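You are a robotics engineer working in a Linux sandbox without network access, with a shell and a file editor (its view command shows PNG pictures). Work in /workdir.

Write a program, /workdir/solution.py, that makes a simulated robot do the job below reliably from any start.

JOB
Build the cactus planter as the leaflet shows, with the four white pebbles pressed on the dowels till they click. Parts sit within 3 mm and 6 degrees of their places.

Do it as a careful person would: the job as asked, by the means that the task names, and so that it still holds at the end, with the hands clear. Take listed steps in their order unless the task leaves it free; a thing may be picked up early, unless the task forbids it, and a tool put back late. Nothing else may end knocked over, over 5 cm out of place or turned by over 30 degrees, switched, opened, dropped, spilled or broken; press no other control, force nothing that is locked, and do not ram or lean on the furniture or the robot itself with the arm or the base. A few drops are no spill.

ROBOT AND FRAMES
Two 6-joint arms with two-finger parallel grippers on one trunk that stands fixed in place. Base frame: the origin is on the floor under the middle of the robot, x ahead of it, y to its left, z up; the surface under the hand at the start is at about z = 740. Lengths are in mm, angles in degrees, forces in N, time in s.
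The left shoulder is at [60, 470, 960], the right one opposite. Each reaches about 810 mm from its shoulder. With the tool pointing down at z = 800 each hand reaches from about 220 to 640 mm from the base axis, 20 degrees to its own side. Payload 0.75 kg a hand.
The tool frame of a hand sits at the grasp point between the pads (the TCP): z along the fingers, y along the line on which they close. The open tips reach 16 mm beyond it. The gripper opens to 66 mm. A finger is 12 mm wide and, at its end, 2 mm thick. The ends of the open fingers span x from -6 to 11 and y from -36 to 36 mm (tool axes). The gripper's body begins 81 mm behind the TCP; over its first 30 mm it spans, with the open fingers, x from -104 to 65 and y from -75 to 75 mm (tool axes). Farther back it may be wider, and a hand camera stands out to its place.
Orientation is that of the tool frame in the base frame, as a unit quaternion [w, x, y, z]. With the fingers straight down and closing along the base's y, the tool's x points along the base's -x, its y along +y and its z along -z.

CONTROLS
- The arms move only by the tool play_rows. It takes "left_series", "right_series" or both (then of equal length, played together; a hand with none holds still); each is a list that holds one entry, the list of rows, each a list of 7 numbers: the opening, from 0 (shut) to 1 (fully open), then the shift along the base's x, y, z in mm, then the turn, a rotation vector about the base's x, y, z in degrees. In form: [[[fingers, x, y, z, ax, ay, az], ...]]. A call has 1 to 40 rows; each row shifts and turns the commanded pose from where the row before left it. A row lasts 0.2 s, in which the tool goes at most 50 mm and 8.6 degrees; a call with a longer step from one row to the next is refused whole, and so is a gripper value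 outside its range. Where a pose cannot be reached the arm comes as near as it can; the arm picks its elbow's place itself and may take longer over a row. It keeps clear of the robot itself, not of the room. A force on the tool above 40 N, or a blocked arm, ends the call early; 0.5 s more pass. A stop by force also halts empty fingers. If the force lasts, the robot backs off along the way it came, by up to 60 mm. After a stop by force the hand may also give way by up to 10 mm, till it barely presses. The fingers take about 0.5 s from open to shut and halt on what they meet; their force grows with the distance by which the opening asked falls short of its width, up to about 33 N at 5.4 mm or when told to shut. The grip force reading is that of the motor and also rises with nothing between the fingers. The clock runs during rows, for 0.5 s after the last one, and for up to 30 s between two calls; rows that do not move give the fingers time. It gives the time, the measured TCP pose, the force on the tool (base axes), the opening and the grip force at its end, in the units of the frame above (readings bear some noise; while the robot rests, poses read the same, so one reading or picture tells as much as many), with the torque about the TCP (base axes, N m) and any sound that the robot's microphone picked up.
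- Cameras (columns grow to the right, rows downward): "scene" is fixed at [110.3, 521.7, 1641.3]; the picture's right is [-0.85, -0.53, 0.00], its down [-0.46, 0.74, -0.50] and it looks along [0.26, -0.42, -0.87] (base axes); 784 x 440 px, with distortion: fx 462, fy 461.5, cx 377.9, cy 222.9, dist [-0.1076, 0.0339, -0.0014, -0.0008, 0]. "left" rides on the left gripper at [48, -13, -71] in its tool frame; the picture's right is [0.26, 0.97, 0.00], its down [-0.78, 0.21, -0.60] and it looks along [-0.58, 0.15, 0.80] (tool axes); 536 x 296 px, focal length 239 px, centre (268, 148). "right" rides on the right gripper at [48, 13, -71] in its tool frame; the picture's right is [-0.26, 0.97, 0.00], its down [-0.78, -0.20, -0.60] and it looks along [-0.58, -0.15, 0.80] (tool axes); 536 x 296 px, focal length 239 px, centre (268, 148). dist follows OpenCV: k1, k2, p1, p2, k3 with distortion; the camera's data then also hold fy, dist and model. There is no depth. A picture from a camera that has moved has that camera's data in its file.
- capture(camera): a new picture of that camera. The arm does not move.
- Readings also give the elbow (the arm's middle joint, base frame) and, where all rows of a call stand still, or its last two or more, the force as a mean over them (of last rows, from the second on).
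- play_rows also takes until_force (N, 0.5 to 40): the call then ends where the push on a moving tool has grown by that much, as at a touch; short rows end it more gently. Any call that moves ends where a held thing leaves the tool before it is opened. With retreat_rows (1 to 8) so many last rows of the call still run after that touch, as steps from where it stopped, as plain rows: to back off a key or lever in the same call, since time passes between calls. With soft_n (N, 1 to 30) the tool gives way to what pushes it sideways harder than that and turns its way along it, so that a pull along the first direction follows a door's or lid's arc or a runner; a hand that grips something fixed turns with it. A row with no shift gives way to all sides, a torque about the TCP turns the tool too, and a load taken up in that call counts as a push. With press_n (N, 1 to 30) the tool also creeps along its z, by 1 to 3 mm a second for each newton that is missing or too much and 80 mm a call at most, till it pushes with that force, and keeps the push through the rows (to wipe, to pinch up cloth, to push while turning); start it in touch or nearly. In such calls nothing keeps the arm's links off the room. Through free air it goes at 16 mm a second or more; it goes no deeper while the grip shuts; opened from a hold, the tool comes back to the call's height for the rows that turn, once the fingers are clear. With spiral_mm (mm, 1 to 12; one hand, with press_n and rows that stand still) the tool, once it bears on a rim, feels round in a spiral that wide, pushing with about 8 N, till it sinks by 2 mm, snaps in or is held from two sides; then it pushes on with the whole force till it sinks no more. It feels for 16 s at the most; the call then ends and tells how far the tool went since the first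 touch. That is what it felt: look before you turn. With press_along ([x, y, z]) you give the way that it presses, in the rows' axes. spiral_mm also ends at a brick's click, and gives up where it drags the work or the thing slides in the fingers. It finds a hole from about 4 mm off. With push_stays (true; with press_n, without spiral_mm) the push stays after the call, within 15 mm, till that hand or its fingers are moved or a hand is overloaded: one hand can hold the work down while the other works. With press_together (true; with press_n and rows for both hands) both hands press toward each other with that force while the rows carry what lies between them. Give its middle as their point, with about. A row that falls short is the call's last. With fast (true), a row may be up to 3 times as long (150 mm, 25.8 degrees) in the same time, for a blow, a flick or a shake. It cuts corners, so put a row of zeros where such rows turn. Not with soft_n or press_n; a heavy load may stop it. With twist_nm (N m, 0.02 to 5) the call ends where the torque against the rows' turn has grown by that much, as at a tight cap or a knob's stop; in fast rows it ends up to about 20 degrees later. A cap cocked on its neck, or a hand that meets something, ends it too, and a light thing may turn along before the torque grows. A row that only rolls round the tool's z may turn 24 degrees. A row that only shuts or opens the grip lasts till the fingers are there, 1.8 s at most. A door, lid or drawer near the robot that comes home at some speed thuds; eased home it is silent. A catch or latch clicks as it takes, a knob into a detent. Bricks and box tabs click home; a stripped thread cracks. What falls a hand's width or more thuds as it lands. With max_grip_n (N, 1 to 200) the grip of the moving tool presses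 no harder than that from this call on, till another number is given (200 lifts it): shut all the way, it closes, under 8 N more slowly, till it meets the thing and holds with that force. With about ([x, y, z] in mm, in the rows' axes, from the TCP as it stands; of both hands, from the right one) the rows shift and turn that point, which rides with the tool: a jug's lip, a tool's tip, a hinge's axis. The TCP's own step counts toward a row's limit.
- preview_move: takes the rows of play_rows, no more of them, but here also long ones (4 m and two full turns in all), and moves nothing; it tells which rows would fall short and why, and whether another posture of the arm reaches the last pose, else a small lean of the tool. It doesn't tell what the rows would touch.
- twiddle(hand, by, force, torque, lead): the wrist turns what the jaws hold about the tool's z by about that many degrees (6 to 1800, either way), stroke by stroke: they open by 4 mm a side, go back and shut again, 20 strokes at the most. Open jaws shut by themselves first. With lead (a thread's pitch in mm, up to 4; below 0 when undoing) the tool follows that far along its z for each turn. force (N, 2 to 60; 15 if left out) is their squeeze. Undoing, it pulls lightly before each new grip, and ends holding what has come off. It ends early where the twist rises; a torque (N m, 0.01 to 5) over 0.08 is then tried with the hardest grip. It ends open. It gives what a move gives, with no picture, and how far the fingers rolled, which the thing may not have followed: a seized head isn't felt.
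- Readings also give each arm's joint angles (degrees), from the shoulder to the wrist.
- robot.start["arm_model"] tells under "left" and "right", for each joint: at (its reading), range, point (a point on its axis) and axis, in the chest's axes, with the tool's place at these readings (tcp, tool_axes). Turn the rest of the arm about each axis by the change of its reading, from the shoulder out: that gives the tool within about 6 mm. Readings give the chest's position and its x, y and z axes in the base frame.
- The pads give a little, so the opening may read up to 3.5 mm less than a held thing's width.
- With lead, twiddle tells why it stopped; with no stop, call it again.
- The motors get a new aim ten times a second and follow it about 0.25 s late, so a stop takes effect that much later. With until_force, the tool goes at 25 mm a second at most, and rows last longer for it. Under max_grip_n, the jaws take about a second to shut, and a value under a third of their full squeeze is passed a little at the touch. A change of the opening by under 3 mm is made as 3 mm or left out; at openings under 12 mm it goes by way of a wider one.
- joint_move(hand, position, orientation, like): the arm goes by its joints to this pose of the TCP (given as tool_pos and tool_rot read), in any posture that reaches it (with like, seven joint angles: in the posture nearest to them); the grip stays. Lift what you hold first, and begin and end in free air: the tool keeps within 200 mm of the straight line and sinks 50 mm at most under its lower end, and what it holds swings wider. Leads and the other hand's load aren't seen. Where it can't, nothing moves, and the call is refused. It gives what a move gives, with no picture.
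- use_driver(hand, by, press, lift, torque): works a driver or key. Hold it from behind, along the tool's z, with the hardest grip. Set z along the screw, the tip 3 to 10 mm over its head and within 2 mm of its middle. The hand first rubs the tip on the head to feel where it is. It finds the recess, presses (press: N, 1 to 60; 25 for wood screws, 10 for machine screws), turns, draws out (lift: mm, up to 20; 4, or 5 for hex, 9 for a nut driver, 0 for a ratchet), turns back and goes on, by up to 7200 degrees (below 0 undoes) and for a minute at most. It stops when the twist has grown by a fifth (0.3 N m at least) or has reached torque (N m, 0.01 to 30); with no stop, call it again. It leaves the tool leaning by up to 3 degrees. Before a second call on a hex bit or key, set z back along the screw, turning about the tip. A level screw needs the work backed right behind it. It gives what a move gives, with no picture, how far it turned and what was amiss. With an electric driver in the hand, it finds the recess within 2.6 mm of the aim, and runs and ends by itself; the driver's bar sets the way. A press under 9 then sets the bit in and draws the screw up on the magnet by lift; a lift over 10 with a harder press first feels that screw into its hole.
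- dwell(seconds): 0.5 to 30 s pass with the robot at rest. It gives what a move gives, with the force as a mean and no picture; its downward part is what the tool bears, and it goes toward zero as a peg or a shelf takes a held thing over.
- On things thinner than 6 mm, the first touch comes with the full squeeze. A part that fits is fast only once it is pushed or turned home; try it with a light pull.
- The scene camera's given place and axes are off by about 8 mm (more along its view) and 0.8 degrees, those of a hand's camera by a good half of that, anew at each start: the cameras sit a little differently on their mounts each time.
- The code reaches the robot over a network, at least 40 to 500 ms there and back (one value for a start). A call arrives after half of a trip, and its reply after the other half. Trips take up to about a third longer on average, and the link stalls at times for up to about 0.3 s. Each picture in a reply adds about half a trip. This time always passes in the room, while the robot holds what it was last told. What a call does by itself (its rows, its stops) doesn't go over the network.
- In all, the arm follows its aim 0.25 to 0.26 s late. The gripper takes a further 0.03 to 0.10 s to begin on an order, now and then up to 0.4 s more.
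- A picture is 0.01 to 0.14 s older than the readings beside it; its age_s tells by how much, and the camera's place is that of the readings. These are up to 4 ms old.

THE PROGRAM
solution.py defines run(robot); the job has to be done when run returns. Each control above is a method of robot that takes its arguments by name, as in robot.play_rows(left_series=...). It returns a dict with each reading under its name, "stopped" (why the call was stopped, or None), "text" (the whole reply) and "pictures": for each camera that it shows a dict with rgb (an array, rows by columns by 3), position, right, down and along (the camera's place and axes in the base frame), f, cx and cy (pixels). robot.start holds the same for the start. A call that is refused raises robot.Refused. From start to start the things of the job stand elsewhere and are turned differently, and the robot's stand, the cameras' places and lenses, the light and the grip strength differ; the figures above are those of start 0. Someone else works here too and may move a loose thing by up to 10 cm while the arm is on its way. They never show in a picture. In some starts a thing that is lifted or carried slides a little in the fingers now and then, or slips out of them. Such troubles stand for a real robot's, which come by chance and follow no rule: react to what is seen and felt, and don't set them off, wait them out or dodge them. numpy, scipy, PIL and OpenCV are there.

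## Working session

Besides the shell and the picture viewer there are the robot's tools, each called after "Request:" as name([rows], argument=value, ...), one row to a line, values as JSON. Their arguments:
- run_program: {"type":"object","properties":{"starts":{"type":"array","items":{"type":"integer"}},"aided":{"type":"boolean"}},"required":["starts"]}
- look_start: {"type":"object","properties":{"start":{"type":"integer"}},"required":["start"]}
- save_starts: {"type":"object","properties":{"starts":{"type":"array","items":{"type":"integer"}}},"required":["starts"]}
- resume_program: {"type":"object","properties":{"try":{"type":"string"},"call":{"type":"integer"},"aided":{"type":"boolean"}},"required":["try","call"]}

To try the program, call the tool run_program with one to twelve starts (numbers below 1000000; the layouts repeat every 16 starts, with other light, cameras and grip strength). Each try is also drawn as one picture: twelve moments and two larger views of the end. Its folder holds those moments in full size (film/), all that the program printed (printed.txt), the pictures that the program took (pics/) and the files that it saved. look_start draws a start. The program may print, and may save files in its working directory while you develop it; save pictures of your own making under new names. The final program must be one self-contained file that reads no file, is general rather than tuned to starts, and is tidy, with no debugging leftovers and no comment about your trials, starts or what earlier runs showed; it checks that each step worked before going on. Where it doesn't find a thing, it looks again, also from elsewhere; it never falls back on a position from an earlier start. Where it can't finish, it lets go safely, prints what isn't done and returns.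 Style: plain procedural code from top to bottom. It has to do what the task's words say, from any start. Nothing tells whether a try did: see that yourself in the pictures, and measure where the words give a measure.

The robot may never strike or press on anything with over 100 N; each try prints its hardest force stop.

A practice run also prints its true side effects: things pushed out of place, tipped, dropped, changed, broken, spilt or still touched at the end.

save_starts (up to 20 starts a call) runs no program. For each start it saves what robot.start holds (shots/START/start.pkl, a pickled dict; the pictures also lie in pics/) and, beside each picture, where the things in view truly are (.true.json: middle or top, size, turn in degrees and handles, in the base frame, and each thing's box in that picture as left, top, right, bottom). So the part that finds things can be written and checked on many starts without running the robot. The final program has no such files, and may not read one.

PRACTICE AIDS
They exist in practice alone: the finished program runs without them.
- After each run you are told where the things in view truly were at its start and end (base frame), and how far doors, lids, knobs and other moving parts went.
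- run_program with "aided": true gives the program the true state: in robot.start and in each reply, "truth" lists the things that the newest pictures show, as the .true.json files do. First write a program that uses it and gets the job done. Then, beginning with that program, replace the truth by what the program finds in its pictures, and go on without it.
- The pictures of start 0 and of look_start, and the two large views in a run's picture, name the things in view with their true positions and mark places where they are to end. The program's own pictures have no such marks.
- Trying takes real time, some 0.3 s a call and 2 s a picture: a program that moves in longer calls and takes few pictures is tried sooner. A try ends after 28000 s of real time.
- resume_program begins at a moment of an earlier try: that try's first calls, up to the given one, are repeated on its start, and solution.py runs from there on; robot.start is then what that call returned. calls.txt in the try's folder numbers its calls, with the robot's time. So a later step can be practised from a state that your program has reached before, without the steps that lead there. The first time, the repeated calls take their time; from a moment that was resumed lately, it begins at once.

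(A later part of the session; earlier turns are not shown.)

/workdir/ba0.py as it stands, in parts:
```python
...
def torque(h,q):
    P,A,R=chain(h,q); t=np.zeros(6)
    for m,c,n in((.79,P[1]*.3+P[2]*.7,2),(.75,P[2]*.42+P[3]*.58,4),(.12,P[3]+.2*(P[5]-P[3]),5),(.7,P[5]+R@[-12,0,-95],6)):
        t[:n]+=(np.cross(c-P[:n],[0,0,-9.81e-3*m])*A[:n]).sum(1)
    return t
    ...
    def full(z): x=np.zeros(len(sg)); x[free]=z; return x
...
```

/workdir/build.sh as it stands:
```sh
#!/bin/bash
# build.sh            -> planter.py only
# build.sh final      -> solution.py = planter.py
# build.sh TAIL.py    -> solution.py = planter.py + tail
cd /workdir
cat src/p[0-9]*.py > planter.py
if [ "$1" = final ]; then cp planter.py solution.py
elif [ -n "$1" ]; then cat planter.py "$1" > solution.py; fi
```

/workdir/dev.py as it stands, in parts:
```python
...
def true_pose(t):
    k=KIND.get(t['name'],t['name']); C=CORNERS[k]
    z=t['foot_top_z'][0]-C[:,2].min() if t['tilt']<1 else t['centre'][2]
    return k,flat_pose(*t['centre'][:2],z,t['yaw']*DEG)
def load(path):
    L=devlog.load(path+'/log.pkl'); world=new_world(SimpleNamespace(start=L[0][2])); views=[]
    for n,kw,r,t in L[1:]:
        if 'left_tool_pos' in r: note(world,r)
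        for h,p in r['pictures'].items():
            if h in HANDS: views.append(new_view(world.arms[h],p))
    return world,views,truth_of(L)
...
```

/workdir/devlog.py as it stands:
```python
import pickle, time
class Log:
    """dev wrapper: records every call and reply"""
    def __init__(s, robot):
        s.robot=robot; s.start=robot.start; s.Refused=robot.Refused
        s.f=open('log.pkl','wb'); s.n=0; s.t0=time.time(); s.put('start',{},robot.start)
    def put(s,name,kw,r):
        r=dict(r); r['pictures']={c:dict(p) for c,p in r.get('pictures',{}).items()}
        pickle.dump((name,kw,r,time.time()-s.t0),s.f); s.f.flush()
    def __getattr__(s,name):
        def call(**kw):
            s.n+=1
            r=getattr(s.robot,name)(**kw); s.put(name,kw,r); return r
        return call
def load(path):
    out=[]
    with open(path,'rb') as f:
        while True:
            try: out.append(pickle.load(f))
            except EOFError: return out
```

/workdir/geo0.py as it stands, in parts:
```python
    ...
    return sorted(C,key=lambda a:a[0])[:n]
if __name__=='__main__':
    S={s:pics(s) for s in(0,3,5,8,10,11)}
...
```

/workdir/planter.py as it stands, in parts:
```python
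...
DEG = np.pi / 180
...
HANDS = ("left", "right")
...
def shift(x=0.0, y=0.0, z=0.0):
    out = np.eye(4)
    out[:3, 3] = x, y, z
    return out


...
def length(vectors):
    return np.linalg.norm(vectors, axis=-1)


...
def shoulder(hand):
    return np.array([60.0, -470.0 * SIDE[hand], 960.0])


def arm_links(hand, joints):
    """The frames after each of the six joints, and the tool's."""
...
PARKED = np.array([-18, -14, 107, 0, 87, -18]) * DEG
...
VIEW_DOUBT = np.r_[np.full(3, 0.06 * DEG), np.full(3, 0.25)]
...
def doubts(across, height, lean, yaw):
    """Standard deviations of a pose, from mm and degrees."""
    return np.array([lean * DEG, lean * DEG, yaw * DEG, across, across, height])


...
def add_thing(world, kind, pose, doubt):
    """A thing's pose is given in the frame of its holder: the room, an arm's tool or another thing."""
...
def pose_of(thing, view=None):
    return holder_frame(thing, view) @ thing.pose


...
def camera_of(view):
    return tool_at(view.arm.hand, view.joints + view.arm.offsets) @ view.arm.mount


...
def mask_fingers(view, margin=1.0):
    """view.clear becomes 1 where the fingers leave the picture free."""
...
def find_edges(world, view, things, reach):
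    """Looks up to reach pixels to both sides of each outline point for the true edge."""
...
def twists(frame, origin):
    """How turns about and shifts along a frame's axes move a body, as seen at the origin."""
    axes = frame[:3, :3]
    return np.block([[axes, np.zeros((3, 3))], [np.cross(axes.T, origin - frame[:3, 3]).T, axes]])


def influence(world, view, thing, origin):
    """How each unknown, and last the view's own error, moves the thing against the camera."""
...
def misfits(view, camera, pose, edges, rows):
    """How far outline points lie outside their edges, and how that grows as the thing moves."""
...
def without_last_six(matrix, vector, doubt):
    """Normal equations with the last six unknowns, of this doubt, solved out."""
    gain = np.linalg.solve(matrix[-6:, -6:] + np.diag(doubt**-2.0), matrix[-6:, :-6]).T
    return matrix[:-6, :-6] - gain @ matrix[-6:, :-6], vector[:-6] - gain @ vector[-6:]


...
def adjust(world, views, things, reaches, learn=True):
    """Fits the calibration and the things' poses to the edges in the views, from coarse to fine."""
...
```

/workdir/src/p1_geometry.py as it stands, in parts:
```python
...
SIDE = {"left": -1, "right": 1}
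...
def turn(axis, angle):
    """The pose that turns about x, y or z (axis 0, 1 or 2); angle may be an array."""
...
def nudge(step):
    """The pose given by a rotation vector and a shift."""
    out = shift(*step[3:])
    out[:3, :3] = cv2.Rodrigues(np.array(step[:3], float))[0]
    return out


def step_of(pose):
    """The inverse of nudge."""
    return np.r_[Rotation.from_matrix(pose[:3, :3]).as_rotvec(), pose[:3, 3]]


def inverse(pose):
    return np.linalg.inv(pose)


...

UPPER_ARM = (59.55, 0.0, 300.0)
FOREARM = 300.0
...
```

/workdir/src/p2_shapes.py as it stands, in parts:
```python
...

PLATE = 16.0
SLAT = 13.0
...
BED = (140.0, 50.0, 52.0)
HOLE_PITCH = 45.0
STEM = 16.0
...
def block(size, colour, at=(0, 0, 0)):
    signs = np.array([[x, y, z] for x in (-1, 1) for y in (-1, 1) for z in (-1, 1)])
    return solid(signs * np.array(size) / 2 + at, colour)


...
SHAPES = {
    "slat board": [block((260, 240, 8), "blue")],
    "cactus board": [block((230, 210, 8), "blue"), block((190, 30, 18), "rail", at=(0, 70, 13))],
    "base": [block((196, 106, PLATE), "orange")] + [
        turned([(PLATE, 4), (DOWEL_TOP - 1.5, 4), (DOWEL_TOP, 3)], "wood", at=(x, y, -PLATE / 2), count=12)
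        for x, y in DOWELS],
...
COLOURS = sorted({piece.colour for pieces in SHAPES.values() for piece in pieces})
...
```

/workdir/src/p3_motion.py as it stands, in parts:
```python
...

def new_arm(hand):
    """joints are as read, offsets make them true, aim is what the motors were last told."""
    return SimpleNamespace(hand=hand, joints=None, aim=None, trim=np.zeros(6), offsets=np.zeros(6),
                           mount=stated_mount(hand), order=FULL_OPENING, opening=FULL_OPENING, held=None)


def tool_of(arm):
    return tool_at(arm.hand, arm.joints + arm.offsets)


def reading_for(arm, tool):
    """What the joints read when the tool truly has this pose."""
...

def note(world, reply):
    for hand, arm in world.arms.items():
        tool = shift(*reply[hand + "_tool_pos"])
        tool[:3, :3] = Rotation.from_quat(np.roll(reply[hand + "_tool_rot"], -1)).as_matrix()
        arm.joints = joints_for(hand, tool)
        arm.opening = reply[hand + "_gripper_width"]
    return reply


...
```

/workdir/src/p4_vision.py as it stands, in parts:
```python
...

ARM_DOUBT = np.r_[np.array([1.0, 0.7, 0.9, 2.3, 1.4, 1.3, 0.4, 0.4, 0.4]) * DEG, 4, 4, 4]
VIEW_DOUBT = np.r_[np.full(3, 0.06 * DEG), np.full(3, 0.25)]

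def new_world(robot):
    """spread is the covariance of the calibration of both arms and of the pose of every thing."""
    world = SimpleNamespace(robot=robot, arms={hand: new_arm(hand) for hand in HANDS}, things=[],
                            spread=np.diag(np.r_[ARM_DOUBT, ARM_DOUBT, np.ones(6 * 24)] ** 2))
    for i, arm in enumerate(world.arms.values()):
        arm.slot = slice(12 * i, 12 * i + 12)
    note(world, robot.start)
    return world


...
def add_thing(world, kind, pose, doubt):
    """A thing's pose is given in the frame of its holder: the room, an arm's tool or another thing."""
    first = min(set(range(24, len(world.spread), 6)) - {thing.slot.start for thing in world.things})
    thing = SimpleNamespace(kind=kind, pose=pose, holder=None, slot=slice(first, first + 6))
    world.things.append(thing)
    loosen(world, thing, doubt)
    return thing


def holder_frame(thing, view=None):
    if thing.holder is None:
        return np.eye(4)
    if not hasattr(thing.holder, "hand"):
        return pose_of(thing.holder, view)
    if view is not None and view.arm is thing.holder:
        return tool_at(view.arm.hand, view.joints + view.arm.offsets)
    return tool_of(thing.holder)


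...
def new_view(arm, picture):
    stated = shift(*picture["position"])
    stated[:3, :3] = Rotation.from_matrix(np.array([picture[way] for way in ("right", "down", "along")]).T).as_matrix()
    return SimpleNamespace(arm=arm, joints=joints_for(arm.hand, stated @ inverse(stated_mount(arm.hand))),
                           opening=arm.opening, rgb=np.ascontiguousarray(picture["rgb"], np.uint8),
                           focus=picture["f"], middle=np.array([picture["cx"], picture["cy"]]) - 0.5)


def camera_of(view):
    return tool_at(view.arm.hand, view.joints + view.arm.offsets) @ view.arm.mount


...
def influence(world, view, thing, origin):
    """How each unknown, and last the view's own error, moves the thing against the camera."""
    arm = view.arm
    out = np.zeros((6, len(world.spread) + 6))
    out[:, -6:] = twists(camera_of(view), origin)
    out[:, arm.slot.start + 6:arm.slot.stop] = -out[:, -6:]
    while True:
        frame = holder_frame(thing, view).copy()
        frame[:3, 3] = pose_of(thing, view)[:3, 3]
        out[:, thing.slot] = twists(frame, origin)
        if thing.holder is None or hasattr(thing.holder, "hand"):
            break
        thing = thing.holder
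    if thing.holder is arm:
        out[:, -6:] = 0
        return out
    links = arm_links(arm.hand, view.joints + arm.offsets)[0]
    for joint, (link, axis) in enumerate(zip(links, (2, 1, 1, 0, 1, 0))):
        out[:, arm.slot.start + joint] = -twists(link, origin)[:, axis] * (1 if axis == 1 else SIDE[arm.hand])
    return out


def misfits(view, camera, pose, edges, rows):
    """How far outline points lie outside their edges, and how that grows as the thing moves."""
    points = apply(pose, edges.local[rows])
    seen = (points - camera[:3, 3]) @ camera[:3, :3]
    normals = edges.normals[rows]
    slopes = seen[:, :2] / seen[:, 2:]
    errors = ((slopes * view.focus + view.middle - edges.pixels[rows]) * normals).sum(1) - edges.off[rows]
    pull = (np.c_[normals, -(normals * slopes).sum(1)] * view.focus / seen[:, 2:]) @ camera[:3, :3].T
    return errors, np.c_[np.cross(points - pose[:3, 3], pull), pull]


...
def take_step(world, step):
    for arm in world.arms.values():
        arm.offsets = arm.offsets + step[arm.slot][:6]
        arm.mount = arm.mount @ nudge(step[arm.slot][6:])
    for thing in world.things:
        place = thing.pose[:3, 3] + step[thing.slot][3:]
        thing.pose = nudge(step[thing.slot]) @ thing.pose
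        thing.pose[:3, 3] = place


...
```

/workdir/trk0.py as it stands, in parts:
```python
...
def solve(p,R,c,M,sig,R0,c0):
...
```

View /workdir/v/a.png

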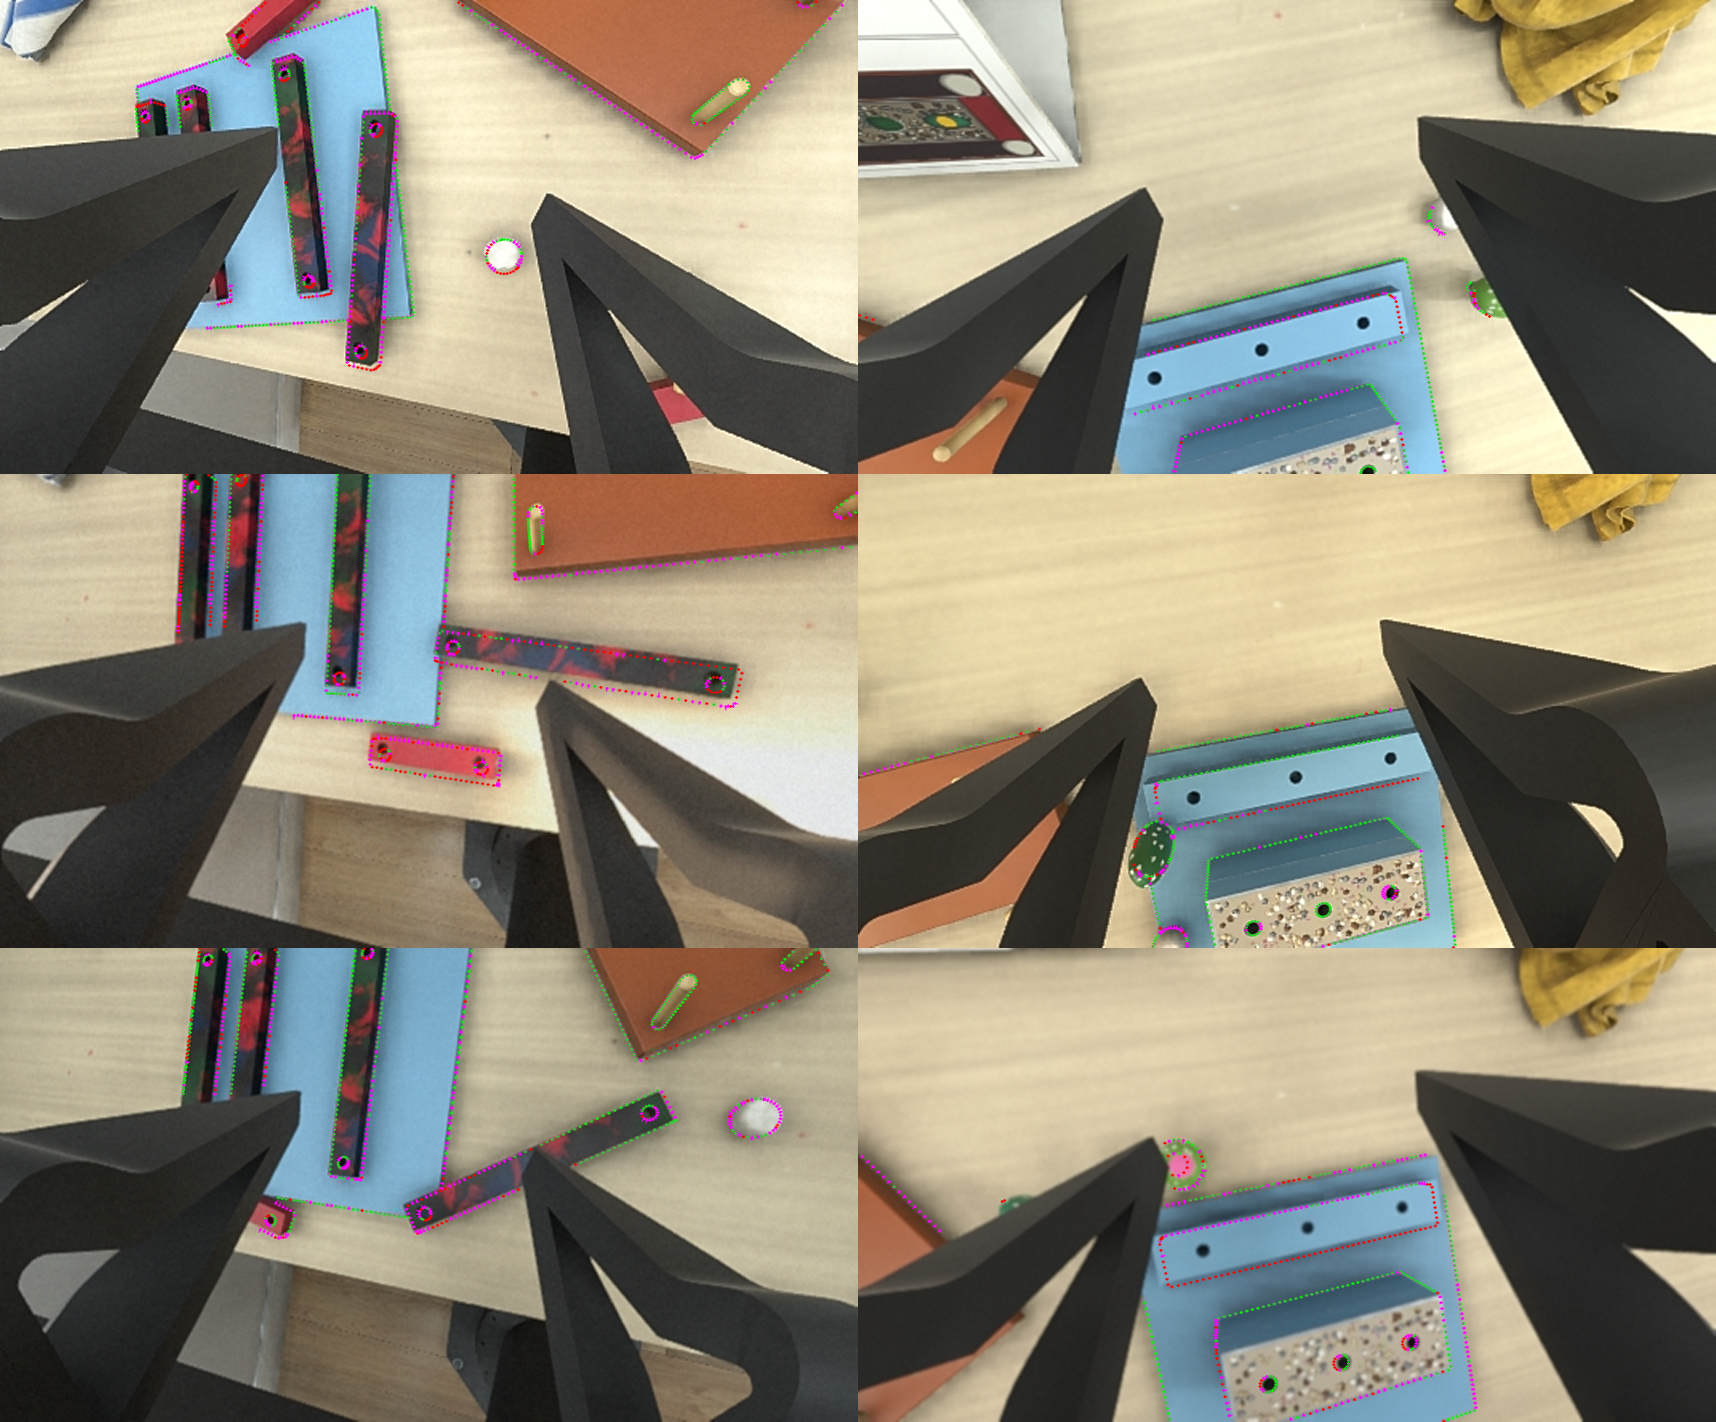

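```bash
cd /workdir && sed -i 's/block((190, 30, 18), "rail", at=(0, 70, 13))/block((200, 32, 18), "rail", at=(0, 73, 13))/' src/p2_shapes.py && ./build.sh && cat > shapefit.py <<'EOF'
from dev import *
def crude_maps(v):
    I=v.rgb.astype(np.float32)+6; r,g,b=I[...,0],I[...,1],I[...,2]
    v.maps={'blue':(np.clip(np.log(b/r)/.25,0,1)*np.clip(b/30-1.7,0,1)*255).astype(np.uint8),'orange':(np.clip(np.log(r/g)/.3-1,0,1)*np.clip(np.log(g/b)/.1-1,0,1)*255).astype(np.uint8)}
def truth_world(path,maps=crude_maps):
    world,views,T=load(path)
    views=[v for v in views if v.opening>60]
    for v in views: mask_fingers(v,4); maps(v)
    use=[]
    for t in T:
        k,p=true_pose(t); th=add_thing(world,k,p,doubts(.4,.03,.02,.4) if t['tilt']<1 else doubts(1,2,20,2)); th.flat=t['tilt']<1; th.truth=t
        if t['tilt']<1: use.append(th)
    big=[t for t in world.things if t.kind in('slat board','cactus board','base')]
    keep=world.spread.copy()
    adjust(world,views,big,[40,30,20,12,8,5],False)
    for v in views: mask_fingers(v,1.5)
    adjust(world,views,use,[3,3,2,2,1.5],False)
    return world,views,use
IDX={}
for k,ps in SHAPES.items():
    for i,p in enumerate(ps): IDX[k,i]=6*len(IDX)
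NS=6*len(IDX)
def shape_eq(world,views,use,blur=.5):
    N=len(world.spread); H=np.zeros((NS+N,NS+N)); b=np.zeros(NS+N); H[NS:,NS:]=np.linalg.inv(world.spread); per=[]
    for v in views:
        e=find_edges(world,v,use,2); cam=camera_of(v); Js=[];Rs=[];Ws=[]
        for n,th in enumerate(use):
            rows=(e.owner==n)&(e.trust>0)
            if rows.sum()<4: continue
            pose=pose_of(th,v); r,sl=misfits(v,cam,pose,e,rows); J=np.zeros((len(r),NS+N+6)); J[:,NS:]=sl@influence(world,v,th,pose[:3,3])
            g=sl[:,3:]@pose[:3,:3]; X=e.local[rows]; ps=SHAPES[th.kind]
            pi=np.argmin([length(X-p.centre)+1e3*(e.colour[rows]!=COLOURS.index(p.colour)) for p in ps],0)
            for i,p in enumerate(ps):
                m=pi==i; half=np.maximum(np.ptp(p.corners,axis=0)/2,1e-3); o=IDX[th.kind,i]
                J[m,o:o+3]=g[m]; J[m,o+3:o+6]=g[m]*(X[m]-p.centre)/half/2
            Js.append(J);Rs.append(r);Ws.append(e.trust[rows]/(1+(r/(2*blur))**2)**2/blur**2)
        if not Js: continue
        J,r,w=map(np.concatenate,(Js,Rs,Ws)); A=J.T@(J*w[:,None]); c=J.T@(w*r)
        per.append(np.r_[np.median(abs(r)),-np.linalg.solve(A[-6:,-6:]+np.diag((VIEW_DOUBT*3)**-2),c[-6:])*np.r_[[1/DEG]*3,1,1,1]])
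        A,c=without_last_six(A,c,VIEW_DOUBT); H+=A; b+=c
    G=np.linalg.solve(H[NS:,NS:],H[NS:,:NS]).T
    return H[:NS,:NS]-G@H[NS:,:NS],b[:NS]-G@b[NS:],np.array(per)
def report(H,b):
    H=H+np.eye(NS)/2**2; x=-np.linalg.solve(H,b)
    for (k,i),o in IDX.items():
        p=SHAPES[k][i]; print('%-13s %-7s at'%(k,p.colour),p.centre,'size',np.ptp(p.corners,axis=0),' d',x[o:o+3],x[o+3:o+6])
if __name__=='__main__':
    H=0;b=0
    for path in sorted(glob.glob('runs/007*')):
        world,views,use=truth_world(path); h,c,per=shape_eq(world,views,use); H=H+h;b=b+c
        print(path,np.percentile(per[:,0],[10,50,90,100]),per[:,1:].std(0))
    report(H,b)
EOF
python shapefit.py
```

```text
runs/007_start32 [0.39 0.54 0.94 1.46] [0.1  0.09 0.05 0.58 0.33 0.57]
runs/007_start33 [0.36 0.59 1.15 1.46] [0.12 0.1  0.07 0.75 0.63 0.53]
runs/007_start34 [0.41 0.64 1.2  1.5 ] [0.1  0.07 0.08 0.64 0.59 0.59]
runs/007_start35 [0.38 0.48 0.97 1.16] [0.12 0.1  0.04 0.42 0.58 0.4 ]
runs/007_start36 [0.38 0.59 1.04 1.23] [0.1  0.09 0.08 0.66 0.73 0.55]
runs/007_start37 [0.46 0.58 1.07 1.46] [0.09 0.09 0.06 0.63 0.53 0.54]
runs/007_start38 [0.34 0.55 0.88 0.96] [0.1  0.09 0.05 0.55 0.57 0.5 ]
runs/007_start39 [0.44 0.71 1.19 1.76] [0.13 0.1  0.06 0.72 0.77 0.53]
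slat board    blue    at [0. 0. 0.] size [260. 240.   8.]  d [0.3 0.4 0.3] [-0.36 -0.42 -0.63]
cactus board  blue    at [0. 0. 0.] size [230. 210.   8.]  d [-0.36 -0.2   0.18] [-0.49 -0.21 -0.72]
cactus board  rail    at [ 0. 73. 13.] size [200.  32.  18.]  d [-0.37  0.96  0.26] [-0.69 -1.71  1.04]
base          orange  at [0. 0. 0.] size [196. 106.  16.]  d [-0.05  0.    1.34] [-0.33 -0.33 -1.29]
base          wood    at [83.  38.  33.5] size [ 8.  8. 51.]  d [0.04 0.   0.67] [-0.2  -0.13 -1.47]
base          wood    at [ 83.  -38.   33.5] size [ 8.  8. 51.]  d [ 0.03 -0.09  0.76] [-0.2  -0.3  -1.42]
base          wood    at [-83.   38.   33.5] size [ 8.  8. 51.]  d [-0.08  0.01  0.73] [-0.13 -0.21 -1.48]
base          wood    at [-83.  -38.   33.5] size [ 8.  8. 51.]  d [-0.09 -0.03  0.64] [-0.2  -0.42 -1.1 ]
long slat     dark    at [0. 0. 0.] size [190.  22.  13.]  d [ 0.47 -0.25  0.14] [-0.32 -0.34 -0.71]
long slat     hole    at [-83.    0.   -6.5] size [9.4 9.4 0. ]  d [-0. -0. -0.] [-0. -0. -0.]
long slat     hole    at [-83.    0.    6.5] size [9.4 9.4 0. ]  d [ 0.35 -0.16  0.08] [-0.77 -0.59 -0.  ]
long slat     hole    at [83.   0.  -6.5] size [9.4 9.4 0. ]  d [-0. -0. -0.] [-0. -0. -0.]
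long slat     hole    at [83.   0.   6.5] size [9.4 9.4 0. ]  d [ 0.5  -0.2   0.08] [-0.7  -0.76 -0.  ]
short slat    red     at [0. 0. 0.] size [100.  22.  13.]  d [ 0.15 -0.31  0.16] [-0.42 -0.35 -0.65]
short slat    hole    at [-38.    0.   -6.5] size [9.4 9.4 0. ]  d [-0. -0. -0.] [-0. -0. -0.]
short slat    hole    at [-38.    0.    6.5] size [9.4 9.4 0. ]  d [ 0.12 -0.31  0.07] [-0.79 -0.8  -0.  ]
short slat    hole    at [38.   0.  -6.5] size [9.4 9.4 0. ]  d [-0. -0. -0.] [-0. -0. -0.]
short slat    hole    at [38.   0.   6.5] size [9.4 9.4 0. ]  d [ 0.18 -0.37  0.01] [-0.88 -0.74 -0.  ]
pebble        white   at [0. 0. 0.] size [23.8 23.8 20. ]  d [ 0.01 -0.09 -0.06] [-0.03 -0.74  1.75]
pebble        hole    at [  0.   0. -10.] size [8.6 8.6 0. ]  d [-0.02 -0.05 -0.13] [ 0.    0.02 -0.  ]
bed           grey    at [0. 0. 0.] size [140.  50.  52.]  d [-0.21  0.11 -0.38] [-0.11 -0.34 -0.33]
bed           hole    at [-45.   0.  26.] size [9.4 9.4 0. ]  d [-0.96  0.28  0.08] [-0.76 -0.81 -0.  ]
bed           hole    at [ 0.  0. 26.] size [9.4 9.4 0. ]  d [-0.16  0.15  0.01] [-0.53 -0.69 -0.  ]
bed           hole    at [45.  0. 26.] size [9.4 9.4 0. ]  d [0.42 0.15 0.03] [-0.54 -0.55 -0.  ]
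round cactus  lime    at [0. 0. 0.] size [31. 29. 32.]  d [-0.1   0.01 -0.74] [-0.02 -0.29  0.86]
round cactus  wood    at [  0.   0. -24.] size [ 7.6  7.6 16. ]  d [ 0.1  -0.01  0.64] [ 0.1  -0.13 -0.32]
round cactus  pink    at [ 0.   0.  17.5] size [13. 13.  3.]  d [-0.02  0.01 -0.37] [ 0.61  0.81 -0.72]
tall cactus   green   at [0. 0. 0.] size [24. 21. 55.]  d [-0.14  0.02 -0.32] [ 0.34 -0.49  1.81]
tall cactus   wood    at [  0.    0.  -35.5] size [ 7.6  7.6 16. ]  d [-0.39 -0.07  0.74] [ 0.17  0.44 -0.39]
flat cactus   teal    at [0. 0. 0.] size [33. 18. 44.]  d [ 0.05 -0.   -1.15] [ 0.28 -0.22  0.9 ]
flat cactus   wood    at [  0.   0. -30.] size [ 7.6  7.6 16. ]  d [-0.31 -0.06  1.04] [ 0.09 -0.07 -0.51]
flat cactus   yellow  at [ 0.   0.  23.5] size [13. 13.  3.]  d [-0.34 -0.05 -0.38] [ 0.67  0.54 -0.72]
```

```bash
cd /workdir && python - <<'EOF'
s=open('src/p2_shapes.py').read()
s=s.replace('PLATE = 16.0','PLATE = 17.0').replace('HOLE_PITCH = 45.0','HOLE_PITCH = 45.7')
s=s.replace('block((200, 32, 18), "rail", at=(0, 73, 13))','block((200, 30, 18), "rail", at=(0, 74, 13))')
s=s.replace('"base": [block((196, 106, PLATE), "orange")]','"base": [block((196, 106, PLATE - 2), "orange", at=(0, 0, 1))]')
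open('src/p2_shapes.py','w').write(s)
s=open('dev.py').read()
s=s.replace("    z=t['foot_top_z'][0]-C[:,2].min() if","    z=t['foot_top_z'][0]-C[:,2].min()+2*(k=='base') if")
open('dev.py','w').write(s)
EOF
./build.sh; cat > t.py <<'EOF'
from shapefit import *
R=[];Q=[]
for path in sorted(glob.glob('runs/007*')):
    world,views,use=truth_world(path); rr=[]
    for v in views:
        e=find_edges(world,v,use,3); cam=camera_of(v); A=np.zeros((6,6));c=np.zeros(6)
        for n,th in enumerate(use):
            rows=(e.owner==n)&(e.trust>0)
            if rows.sum()<4: continue
            pose=pose_of(th,v); r,sl=misfits(v,cam,pose,e,rows); J=sl@influence(world,v,th,pose[:3,3])[:,v.arm.slot.start:v.arm.slot.start+6]
            w=e.trust[rows]/(1+(r/2)**2)**2/.25; A+=J.T@(J*w[:,None]); c+=J.T@(w*r)
        rr.append(-np.linalg.solve(A+np.eye(6)/(.2*DEG)**2,c)/DEG)
    R.append(rr); Q=[v.joints for v in views[:14]]
R=np.array(R).reshape(16,14,6)
from ba0 import torque
for i in range(14): print((Q[i]/DEG).round().astype(int),torque('right',Q[i]/DEG)[1:5],R[:,i].mean(0),R[:,i].std(0))
EOF
python t.py
```

```text
[-10  10 102  26  97 -10] [ 5.46  3.18 -0.32 -0.29] [-0.05 -0.04  0.03 -0.04  0.   -0.03] [0.1  0.26 0.21 0.11 0.14 0.18]
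[ 13   2  94  10 104   0] [ 4.96  3.49 -0.13 -0.18] [ 0.02 -0.08  0.05 -0.03  0.03  0.04] [0.12 0.19 0.19 0.04 0.15 0.15]
[ 15  26  83  -1 100  46] [ 7.03  3.19  0.07 -0.32] [-0.1  -0.01  0.01 -0.03  0.08 -0.04] [0.08 0.13 0.1  0.12 0.13 0.11]
[-22  20  84  44  71 105] [ 6.95  3.68 -0.43 -0.01] [-0.12 -0.05 -0.07 -0.02  0.12 -0.03] [0.18 0.29 0.24 0.16 0.09 0.29]
[-12   8  87  36  66 134] [ 5.95  3.89 -0.37  0.15] [-0.08 -0.12  0.06  0.02  0.03 -0.09] [0.12 0.2  0.15 0.09 0.11 0.2 ]
[ 30  35  43  31 109  47] [ 8.15  3.55 -0.32 -0.01] [-0.   -0.02  0.06  0.01 -0.02 -0.05] [0.1  0.09 0.25 0.1  0.13 0.16]
[44 33 53 35 85 59] [ 8.29  3.84 -0.38  0.14] [ 0.03  0.01  0.06  0.03 -0.09 -0.04] [0.15 0.09 0.14 0.18 0.13 0.16]
[43 45 54 33 49 38] [ 9.43  4.12 -0.24  0.38] [ 0.03  0.   -0.01 -0.03 -0.11  0.03] [0.07 0.11 0.15 0.22 0.16 0.14]
[67 20 64  1 96 48] [6.98 3.73 0.05 0.06] [ 0.11  0.07 -0.06 -0.02 -0.    0.14] [0.14 0.19 0.26 0.13 0.21 0.17]
[  66   28   82  -39   78 -116] [ 7.39  3.37  0.39 -0.17] [ 0.03  0.11 -0.14  0.05  0.11 -0.01] [0.11 0.19 0.21 0.18 0.15 0.22]
[  34   34   71  -33   60 -141] [8.24 3.71 0.33 0.07] [ 0.   -0.    0.02 -0.09  0.02  0.06] [0.1  0.1  0.17 0.18 0.16 0.16]
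[  55   35   57  -28   64 -111] [8.61 3.97 0.26 0.24] [ 0.07  0.04  0.01 -0.09 -0.03  0.14] [0.09 0.13 0.18 0.21 0.13 0.17]
[  37   50   27  -10   84 -149] [9.37 3.78 0.09 0.18] [ 0.02 -0.02  0.04 -0.01 -0.02  0.04] [0.11 0.12 0.31 0.2  0.17 0.09]
[  -8   22   75   -8   86 -111] [ 7.07  3.6   0.03 -0.06] [-0.1  -0.11  0.07 -0.03 -0.04 -0.09] [0.13 0.13 0.2  0.18 0.18 0.12]
```

```bash
cd /workdir && cat > t.py <<'EOF'
from shapefit import *
from ba0 import torque
names={'base6':6,'scale':6,'flex':4,'dir':6,'links':9,'focus':1,'dist':1,'centre':2,'sin':12,'gsign':3,'view':0}
sd={'base6':[.3*DEG]*3+[2]*3,'scale':[.005]*6,'flex':[.1*DEG,.2*DEG,.6*DEG,.6*DEG],'dir':[.2*DEG]*6,'links':[1.]*9,'focus':[.01],'dist':[.02],'centre':[2,2],'sin':[.3*DEG]*12,'gsign':[.3*DEG]*3}
off={};n=0
for k,v in names.items(): off[k]=slice(n,n+v); n+=v
NE=n; out=[]
for path in sorted(glob.glob('runs/007*')):
    world,views,use=truth_world(path); N=len(world.spread); Js=[];Rs=[];Ws=[];Vs=[]
    for i,v in enumerate(views):
        e=find_edges(world,v,use,3); cam=camera_of(v); h=v.arm.hand; q=v.joints; prev=views[i-1].joints if i%14 else PARKED
        for n,th in enumerate(use):
            rows=(e.owner==n)&(e.trust>0)
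            if rows.sum()<4: continue
            pose=pose_of(th,v); o=pose[:3,3]; r,sl=misfits(v,cam,pose,e,rows); M=sl@influence(world,v,th,o); Jq=M[:,v.arm.slot][:,:6]
            X=np.zeros((len(r),NE)); links=arm_links(h,q)[0]; tau=torque(h,q/DEG)
            X[:,off['base6']]=-sl@twists(shift(*shoulder(h)),o); X[:,off['scale']]=Jq*q; X[:,off['flex']]=(Jq*tau)[:,1:5]; X[:,off['dir']]=Jq*np.sign(q-prev)
            X[:,off['links']]=np.hstack([-sl[:,3:]@links[k][:3,:3] for k in(1,2,4)]); p=e.pixels[rows]-v.middle; nn=e.normals[rows]
            X[:,off['focus']]=(p*nn).sum(1)[:,None]; X[:,off['dist']]=((p*nn).sum(1)*(p**2).sum(1)/v.focus**2)[:,None]; X[:,off['centre']]=nn
            X[:,off['sin']]=np.c_[Jq*np.sin(q),Jq*np.cos(q)]; X[:,off['gsign']]=(Jq*np.tanh(tau/.03))[:,3:]
            Z=np.zeros((len(r),2*NE+6*28)); k=HANDS.index(h); Z[:,k*NE:k*NE+NE]=X; Z[:,2*NE+6*i:2*NE+6*i+6]=M[:,-6:]
            Js.append(np.c_[M[:,:N],Z]);Rs.append(r);Ws.append(e.trust[rows]*(abs(r)<2.5))
    J,r,w=map(np.concatenate,(Js,Rs,Ws)); out.append((J.T@(J*w[:,None]),J.T@(w*r),(w*r*r).sum(),w.sum(),np.linalg.inv(world.spread)))
def test(keys):
    res=[];xs=[]
    for H,b,rr,n,P in out:
        N=len(P); s=np.full(NE,1e-9)
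        for k in keys:
            if k!='view': s[off[k]]=sd[k]
        s=np.r_[s,s,np.tile(VIEW_DOUBT*5,28) if 'view' in keys else np.full(168,1e-9)]
        A=H.copy(); A[:N,:N]+=P; A[N:,N:]+=np.diag(s**-2.); x=-np.linalg.solve(A,b); res.append(np.sqrt((rr+2*b@x+x@H@x)/n)); xs+=[x[N:N+NE],x[N+NE:N+2*NE]]
    xs=np.array(xs); k=keys[-1] if keys else 'view'
    print(keys,np.mean(res).round(3),*([] if k=='view' else [(xs[:,off[k]]/sd[k]).mean(0),(xs[:,off[k]]/sd[k]).std(0)]))
test([])
for k in names: test([k])
EOF
python t.py
```

```text
[] 0.703
['base6'] 0.653 [ 0.06  0.23  0.01 -0.71 -0.1   0.53] [0.54 0.74 0.06 1.4  0.78 0.57]
['scale'] 0.679 [ 0.5  -0.04  0.21 -0.06 -0.04  0.02] [0.33 0.52 0.48 0.42 0.5  0.09]
['flex'] 0.693 [-0.16  0.02 -0.   -0.09] [0.29 0.49 0.32 0.47]
['dir'] 0.694 [ 0.03 -0.07  0.01 -0.01  0.01  0.03] [0.05 0.14 0.11 0.12 0.08 0.17]
['links'] 0.684 [ 0.03  0.07  0.08  0.11  0.07  0.03  0.13 -0.13  0.38] [0.21 0.54 1.24 1.09 0.54 0.9  0.66 0.41 0.69]
['focus'] 0.7 [-0.06] [0.28]
['dist'] 0.699 [-0.04] [0.12]
['centre'] 0.698 [0.1  0.15] [0.2  0.43]
['sin'] 0.67 [ 0.43  0.4   0.3  -0.03  0.33  0.04 -0.29  0.47 -0.24  0.15 -0.    0.14] [0.39 0.62 1.16 0.54 1.07 0.18 0.35 1.38 0.59 0.76 0.64 0.14]
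['gsign'] 0.698 [ 0.05  0.   -0.07] [0.08 0.07 0.21]
['view'] 0.602
```

```bash
cd /workdir && python - <<'EOF'
s=open('t.py').read()
s=s.replace("'base6':[.3*DEG]*3+[2]*3","'base6':[.5*DEG]*3+[4]*3")
s=s.replace("test([])\nfor k in names: test([k])","xs=test(['base6']); print((xs[:,:6]*np.r_[[1/DEG]*3,1,1,1]).reshape(8,12))\nfor k in list(names)[1:]: test(['base6',k])")
s=s.replace(".std(0)]))\n",".std(0)])); return xs\n")
open('t.py','w').write(s)
EOF
python t.py
```

```text
['base6'] 0.653 [ 0.04  0.14  0.02 -0.36 -0.05  0.27] [0.33 0.45 0.09 0.71 0.39 0.29]
[[ 0.13  0.15  0.04 -2.26 -0.13  2.    0.03  0.26  0.   -2.18 -2.13  1.77]
 [ 0.18 -0.23 -0.03  2.24  0.35  1.13  0.28  0.07  0.09  3.65 -2.66 -0.75]
 [-0.    0.16  0.04 -5.55  0.83  0.38  0.07  0.14  0.04 -0.64 -2.72  1.33]
 [ 0.18  0.47  0.05 -1.01 -1.69  1.04 -0.13 -0.12 -0.05 -2.38  1.39  2.33]
 [-0.01  0.07  0.04 -5.03  1.08 -0.72  0.1  -0.13  0.02  0.01 -1.09  0.39]
 [ 0.15  0.31 -0.04  3.93  1.11  3.75 -0.07  0.14 -0.01 -2.3  -1.17  1.38]
 [ 0.05  0.03  0.04 -2.22 -0.91  0.55 -0.16 -0.41 -0.03  0.07  1.81 -0.09]
 [-0.1   0.34  0.05 -4.04  0.08  0.34 -0.42 -0.16 -0.1  -5.29  2.53  2.39]]
['base6', 'scale'] 0.634 [-0.02 -0.38  0.6   0.33  0.33  0.01] [0.14 0.44 0.24 0.21 0.24 0.07]
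['base6', 'flex'] 0.641 [-0.49  0.35 -0.23 -0.39] [0.17 0.3  0.3  0.34]
['base6', 'dir'] 0.647 [ 0.02 -0.04  0.04  0.01  0.01  0.02] [0.04 0.08 0.07 0.06 0.07 0.07]
['base6', 'links'] 0.633 [ 0.29 -0.08  1.1   0.96 -0.08 -0.03  0.12 -0.04  0.27] [0.12 0.25 0.38 0.7  0.25 0.57 0.36 0.34 0.43]
['base6', 'focus'] 0.652 [-0.2] [0.21]
['base6', 'dist'] 0.649 [-0.13] [0.08]
['base6', 'centre'] 0.651 [ 0.05 -0.08] [0.19 0.28]
['base6', 'sin'] 0.629 [-0.02 -0.31  0.65  0.38  0.17  0.06 -0.04 -0.13 -0.47  0.24 -0.4   0.05] [0.19 0.63 0.47 0.26 0.84 0.13 0.33 0.8  0.28 0.58 0.29 0.1 ]
['base6', 'gsign'] 0.65 [ 0.04 -0.02 -0.11] [0.06 0.05 0.15]
['base6', 'view'] 0.601
```

```bash
cd /workdir && python - <<'EOF'
s=open('src/p1_geometry.py').read()
a=s.index('UPPER_ARM =')
s=s[:a]+'''ELBOW_AHEAD = 59.55
WRIST_TO_TCP = 199.7
TOOL_DOWN = turn(1, np.pi)
JOINT_LOW = np.array([-170, -100, 17, -150, 12, -168]) * DEG
JOINT_HIGH = np.array([170, 68.5, 160, 150, 120, 168]) * DEG
PAD_X = 3.0
TIP_Z = 16.0
FULL_OPENING = 66.0


def stated_build(hand):
    """An arm's geometry as its readings assume it; mount is the camera's pose in the tool frame."""
    side = SIDE[hand]
    axes = np.array([[-0.2564 * side, 0.9666, 0.0], [-0.7757, -0.2060 * side, -0.5967],
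                     [-0.5768, -0.1528 * side, 0.8025]])
    return SimpleNamespace(side=side, shoulder=shift(60, -470 * side, 960), upper=300.0, fore=300.0,
                           offsets=np.zeros(6), mount=pose_from(axes.T, (48.15, 12.85 * side, -71.15)))


def arm_links(build, joints):
    """The frames after each of the six joints."""
    angles = np.moveaxis(joints + build.offsets, -1, 0)
    links = [build.shoulder @ turn(2, build.side * angles[0])]
    links.append(links[-1] @ turn(1, angles[1]))
    links.append(links[-1] @ shift(ELBOW_AHEAD, 0, build.upper) @ turn(1, angles[2] - np.pi / 2))
    links.append(links[-1] @ shift(build.fore) @ turn(0, build.side * angles[3]))
    links.append(links[-1] @ turn(1, angles[4]))
    links.append(links[-1] @ turn(0, build.side * angles[5]))
    return links


def tool_at(build, joints):
    return arm_links(build, joints)[-1] @ shift(WRIST_TO_TCP) @ turn(1, np.pi / 2)


def joints_for(build, tool):
    """Joint readings for one or many tool poses; a pose out of reach gives a straight arm."""
    tool = inverse(build.shoulder) @ tool
    wrist = tool[..., :3, 3] - WRIST_TO_TCP * tool[..., :3, 2]
    heading = np.arctan2(wrist[..., 1], wrist[..., 0])
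    rise = np.arctan2(wrist[..., 2], length(wrist[..., :2]))
    span, upper, fore = length(wrist), np.hypot(ELBOW_AHEAD, build.upper), build.fore
    over = np.arccos(np.clip((upper**2 + span**2 - fore**2) / (2 * upper * span), -1, 1))
    under = np.arccos(np.clip((fore**2 + span**2 - upper**2) / (2 * fore * span), -1, 1))
    lift = np.arctan2(build.upper, ELBOW_AHEAD) - rise - over
    rest = turn(1, rise - under) @ turn(2, -heading) @ tool @ turn(1, -np.pi / 2)
    return np.stack([build.side * heading, lift, np.pi / 2 + under - rise - lift,
                     build.side * np.arctan2(rest[..., 1, 0], -rest[..., 2, 0]),
                     np.arccos(np.clip(rest[..., 0, 0], -1, 1)),
                     build.side * np.arctan2(rest[..., 0, 1], rest[..., 0, 2])], -1) - build.offsets
'''
s=s.replace('''def step_of(pose):''','''def pose_from(axes, place):
    out = shift(*place)
    out[:3, :3] = Rotation.from_matrix(axes).as_matrix()
    return out


def step_of(pose):''')
open('src/p1_geometry.py','w').write(s)

s=open('src/p3_motion.py').read()
a=s.index('def new_arm'); b=s.index('def note')
s=s[:a]+'''def new_arm(hand):
    """joints are as read, aim is what the motors were last told, order the opening last asked for."""
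    return SimpleNamespace(hand=hand, stated=stated_build(hand), true=stated_build(hand), joints=None, aim=None,
                           trim=np.zeros(6), order=FULL_OPENING, opening=FULL_OPENING, held=None)


def tool_of(arm):
    return tool_at(arm.true, arm.joints)


'''+s[b:]
s=s.replace('''        tool = shift(*reply[hand + "_tool_pos"])
        tool[:3, :3] = Rotation.from_quat(np.roll(reply[hand + "_tool_rot"], -1)).as_matrix()
        arm.joints = joints_for(hand, tool)
''','''        axes = Rotation.from_quat(np.roll(reply[hand + "_tool_rot"], -1)).as_matrix()
        arm.joints = joints_for(arm.stated, pose_from(axes, reply[hand + "_tool_pos"]))
''').replace('tool_at(arm.hand,','tool_at(arm.stated,')
open('src/p3_motion.py','w').write(s)

s=open('src/p4_vision.py').read()
s=s.replace('''ARM_DOUBT = np.r_[np.array([1.0, 0.7, 0.9, 2.3, 1.4, 1.3, 0.4, 0.4, 0.4]) * DEG, 4, 4, 4]
''','''ARM_DOUBT = np.r_[np.array([1.0, 0.6, 0.8, 2.4, 1.5, 2.0]) * DEG,  # joint offsets
                  np.full(3, 0.4 * DEG), 4, 4, 4,  # camera mount
                  np.full(3, 0.25 * DEG), 3, 3, 2,  # shoulder
                  1, 1]  # upper arm and forearm
''').replace('slice(12 * i, 12 * i + 12)','slice(20 * i, 20 * i + 20)').replace('range(24, len(world.spread), 6)','range(40, len(world.spread), 6)')
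s=s.replace('tool_at(view.arm.hand, view.joints + view.arm.offsets)','tool_at(view.arm.true, view.joints)').replace('view.arm.mount','view.arm.true.mount')
a=s.index('    stated = shift(*picture'); b=s.index('                           opening=arm.opening')
s=s[:a]+'''    camera = pose_from(np.array([picture[way] for way in ("right", "down", "along")]).T, picture["position"])
    return SimpleNamespace(arm=arm, joints=joints_for(arm.stated, camera @ inverse(arm.stated.mount)),
'''+s[b:]
s=s.replace('''    out[:, arm.slot.start + 6:arm.slot.stop] = -out[:, -6:]
''','''    own = out[:, arm.slot]
    own[:, 6:12] = -out[:, -6:]
''')
a=s.index('    links = arm_links(arm.hand'); b=s.index('def misfits')
s=s[:a]+'''    links = arm_links(arm.true, view.joints)
    for joint, (link, axis) in enumerate(zip(links, (2, 1, 1, 0, 1, 0))):
        own[:, joint] = -twists(link, origin)[:, axis] * (1 if axis == 1 else arm.true.side)
    own[:, 12:18] = -twists(arm.true.shoulder, origin)
    own[3:, 18:] = -np.c_[links[1][:3, 2], links[2][:3, 0]]
    return out


'''+s[b:]
s=s.replace('''        arm.offsets = arm.offsets + step[arm.slot][:6]
        arm.mount = arm.mount @ nudge(step[arm.slot][6:])
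''','''        build, change = arm.true, step[arm.slot]
        build.offsets = build.offsets + change[:6]
        build.mount = build.mount @ nudge(change[6:12])
        build.shoulder = build.shoulder @ nudge(change[12:18])
        build.upper += change[18]
        build.fore += change[19]
''')
open('src/p4_vision.py','w').write(s)
EOF
./build.sh; python shapefit.py | grep -v "0. -0. -0.\] \[-0"
```

```text
runs/007_start32 [0.22 0.29 0.37 0.45] [0.05 0.04 0.04 0.25 0.3  0.32]
runs/007_start33 [0.17 0.25 0.35 0.5 ] [0.05 0.03 0.03 0.2  0.28 0.23]
runs/007_start34 [0.29 0.33 0.45 0.51] [0.05 0.06 0.05 0.31 0.29 0.26]
runs/007_start35 [0.2  0.3  0.4  0.52] [0.04 0.05 0.03 0.24 0.24 0.26]
runs/007_start36 [0.18 0.34 0.43 0.48] [0.05 0.04 0.03 0.24 0.3  0.15]
runs/007_start37 [0.2  0.31 0.42 0.47] [0.04 0.04 0.02 0.26 0.18 0.25]
runs/007_start38 [0.25 0.38 0.48 0.51] [0.06 0.04 0.03 0.2  0.33 0.23]
runs/007_start39 [0.28 0.38 0.45 0.91] [0.05 0.05 0.04 0.27 0.33 0.28]
slat board    blue    at [0. 0. 0.] size [260. 240.   8.]  d [ 0.2  -0.    0.15] [-0.16 -0.21 -0.17]
cactus board  blue    at [0. 0. 0.] size [230. 210.   8.]  d [-0.16 -0.38 -0.09] [-0.21  0.06 -0.57]
cactus board  rail    at [ 0. 74. 13.] size [200.  30.  18.]  d [-0.22  0.4   0.27] [-0.07 -0.32  0.45]
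base          orange  at [0. 0. 1.] size [196. 106.  15.]  d [-0.01  0.03  0.38] [-0.03 -0.3  -0.5 ]
base          wood    at [83.  38.  33.5] size [ 8.  8. 50.]  d [0.16 0.07 0.71] [-0.13  0.02 -0.81]
base          wood    at [ 83.  -38.   33.5] size [ 8.  8. 50.]  d [ 0.14 -0.09  0.67] [-0.11 -0.23 -0.69]
base          wood    at [-83.   38.   33.5] size [ 8.  8. 50.]  d [-0.16  0.04  0.65] [-0.04  0.1  -0.89]
base          wood    at [-83.  -38.   33.5] size [ 8.  8. 50.]  d [-0.16 -0.08  0.63] [ 0.03 -0.15 -0.74]
long slat     dark    at [0. 0. 0.] size [190.  22.  13.]  d [ 0.01 -0.19  0.14] [-0.05 -0.27 -0.96]
long slat     hole    at [-83.    0.    6.5] size [9.4 9.4 0. ]  d [-0.19 -0.07  0.08] [-0.66 -0.59 -0.  ]
long slat     hole    at [83.   0.   6.5] size [9.4 9.4 0. ]  d [ 0.15 -0.13  0.05] [-0.7  -0.73 -0.  ]
short slat    red     at [0. 0. 0.] size [100.  22.  13.]  d [-0.05 -0.1   0.14] [-0.2  -0.21 -0.9 ]
short slat    hole    at [-38.    0.    6.5] size [9.4 9.4 0. ]  d [-0.1  -0.04 -0.04] [-0.82 -0.68 -0.  ]
short slat    hole    at [38.   0.   6.5] size [9.4 9.4 0. ]  d [ 0.04 -0.09 -0.03] [-0.82 -0.73 -0.  ]
pebble        white   at [0. 0. 0.] size [23.8 23.8 20. ]  d [-0.    0.05 -0.03] [ 0.11 -0.69  2.03]
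pebble        hole    at [  0.   0. -10.] size [8.6 8.6 0. ]  d [-0.03 -0.15 -0.38] [ 0.01  0.07 -0.  ]
bed           grey    at [0. 0. 0.] size [140.  50.  52.]  d [-0.06  0.05 -0.23] [-0.06 -0.3  -0.04]
bed           hole    at [-45.7   0.   26. ] size [9.4 9.4 0. ]  d [-0.5   0.16  0.01] [-0.65 -0.51 -0.  ]
bed           hole    at [ 0.  0. 26.] size [9.4 9.4 0. ]  d [-0.08  0.1  -0.04] [-0.42 -0.46 -0.  ]
bed           hole    at [45.7  0.  26. ] size [9.4 9.4 0. ]  d [0.16 0.06 0.  ] [-0.46 -0.36 -0.  ]
round cactus  lime    at [0. 0. 0.] size [31. 29. 32.]  d [-0.04 -0.   -0.97] [ 0.07 -0.11  1.01]
round cactus  wood    at [  0.   0. -24.] size [ 7.6  7.6 16. ]  d [0.16 0.05 0.65] [ 0.17  0.15 -0.32]
round cactus  pink    at [ 0.   0.  17.5] size [13. 13.  3.]  d [ 0.22  0.02 -0.42] [ 1.    1.03 -1.19]
tall cactus   green   at [0. 0. 0.] size [24. 21. 55.]  d [ 0.02 -0.06 -0.53] [ 0.37 -0.29  2.9 ]
tall cactus   wood    at [  0.    0.  -35.5] size [ 7.6  7.6 16. ]  d [-0.23 -0.11  0.88] [ 0.22  0.33 -0.41]
flat cactus   teal    at [0. 0. 0.] size [33. 18. 44.]  d [ 0.04  0.06 -1.41] [ 0.45 -0.23  0.91]
flat cactus   wood    at [  0.   0. -30.] size [ 7.6  7.6 16. ]  d [-0.38 -0.01  0.97] [ 0.05 -0.06 -0.38]
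flat cactus   yellow  at [ 0.   0.  23.5] size [13. 13.  3.]  d [-0.42 -0.02 -0.61] [ 0.87  0.84 -0.78]
```

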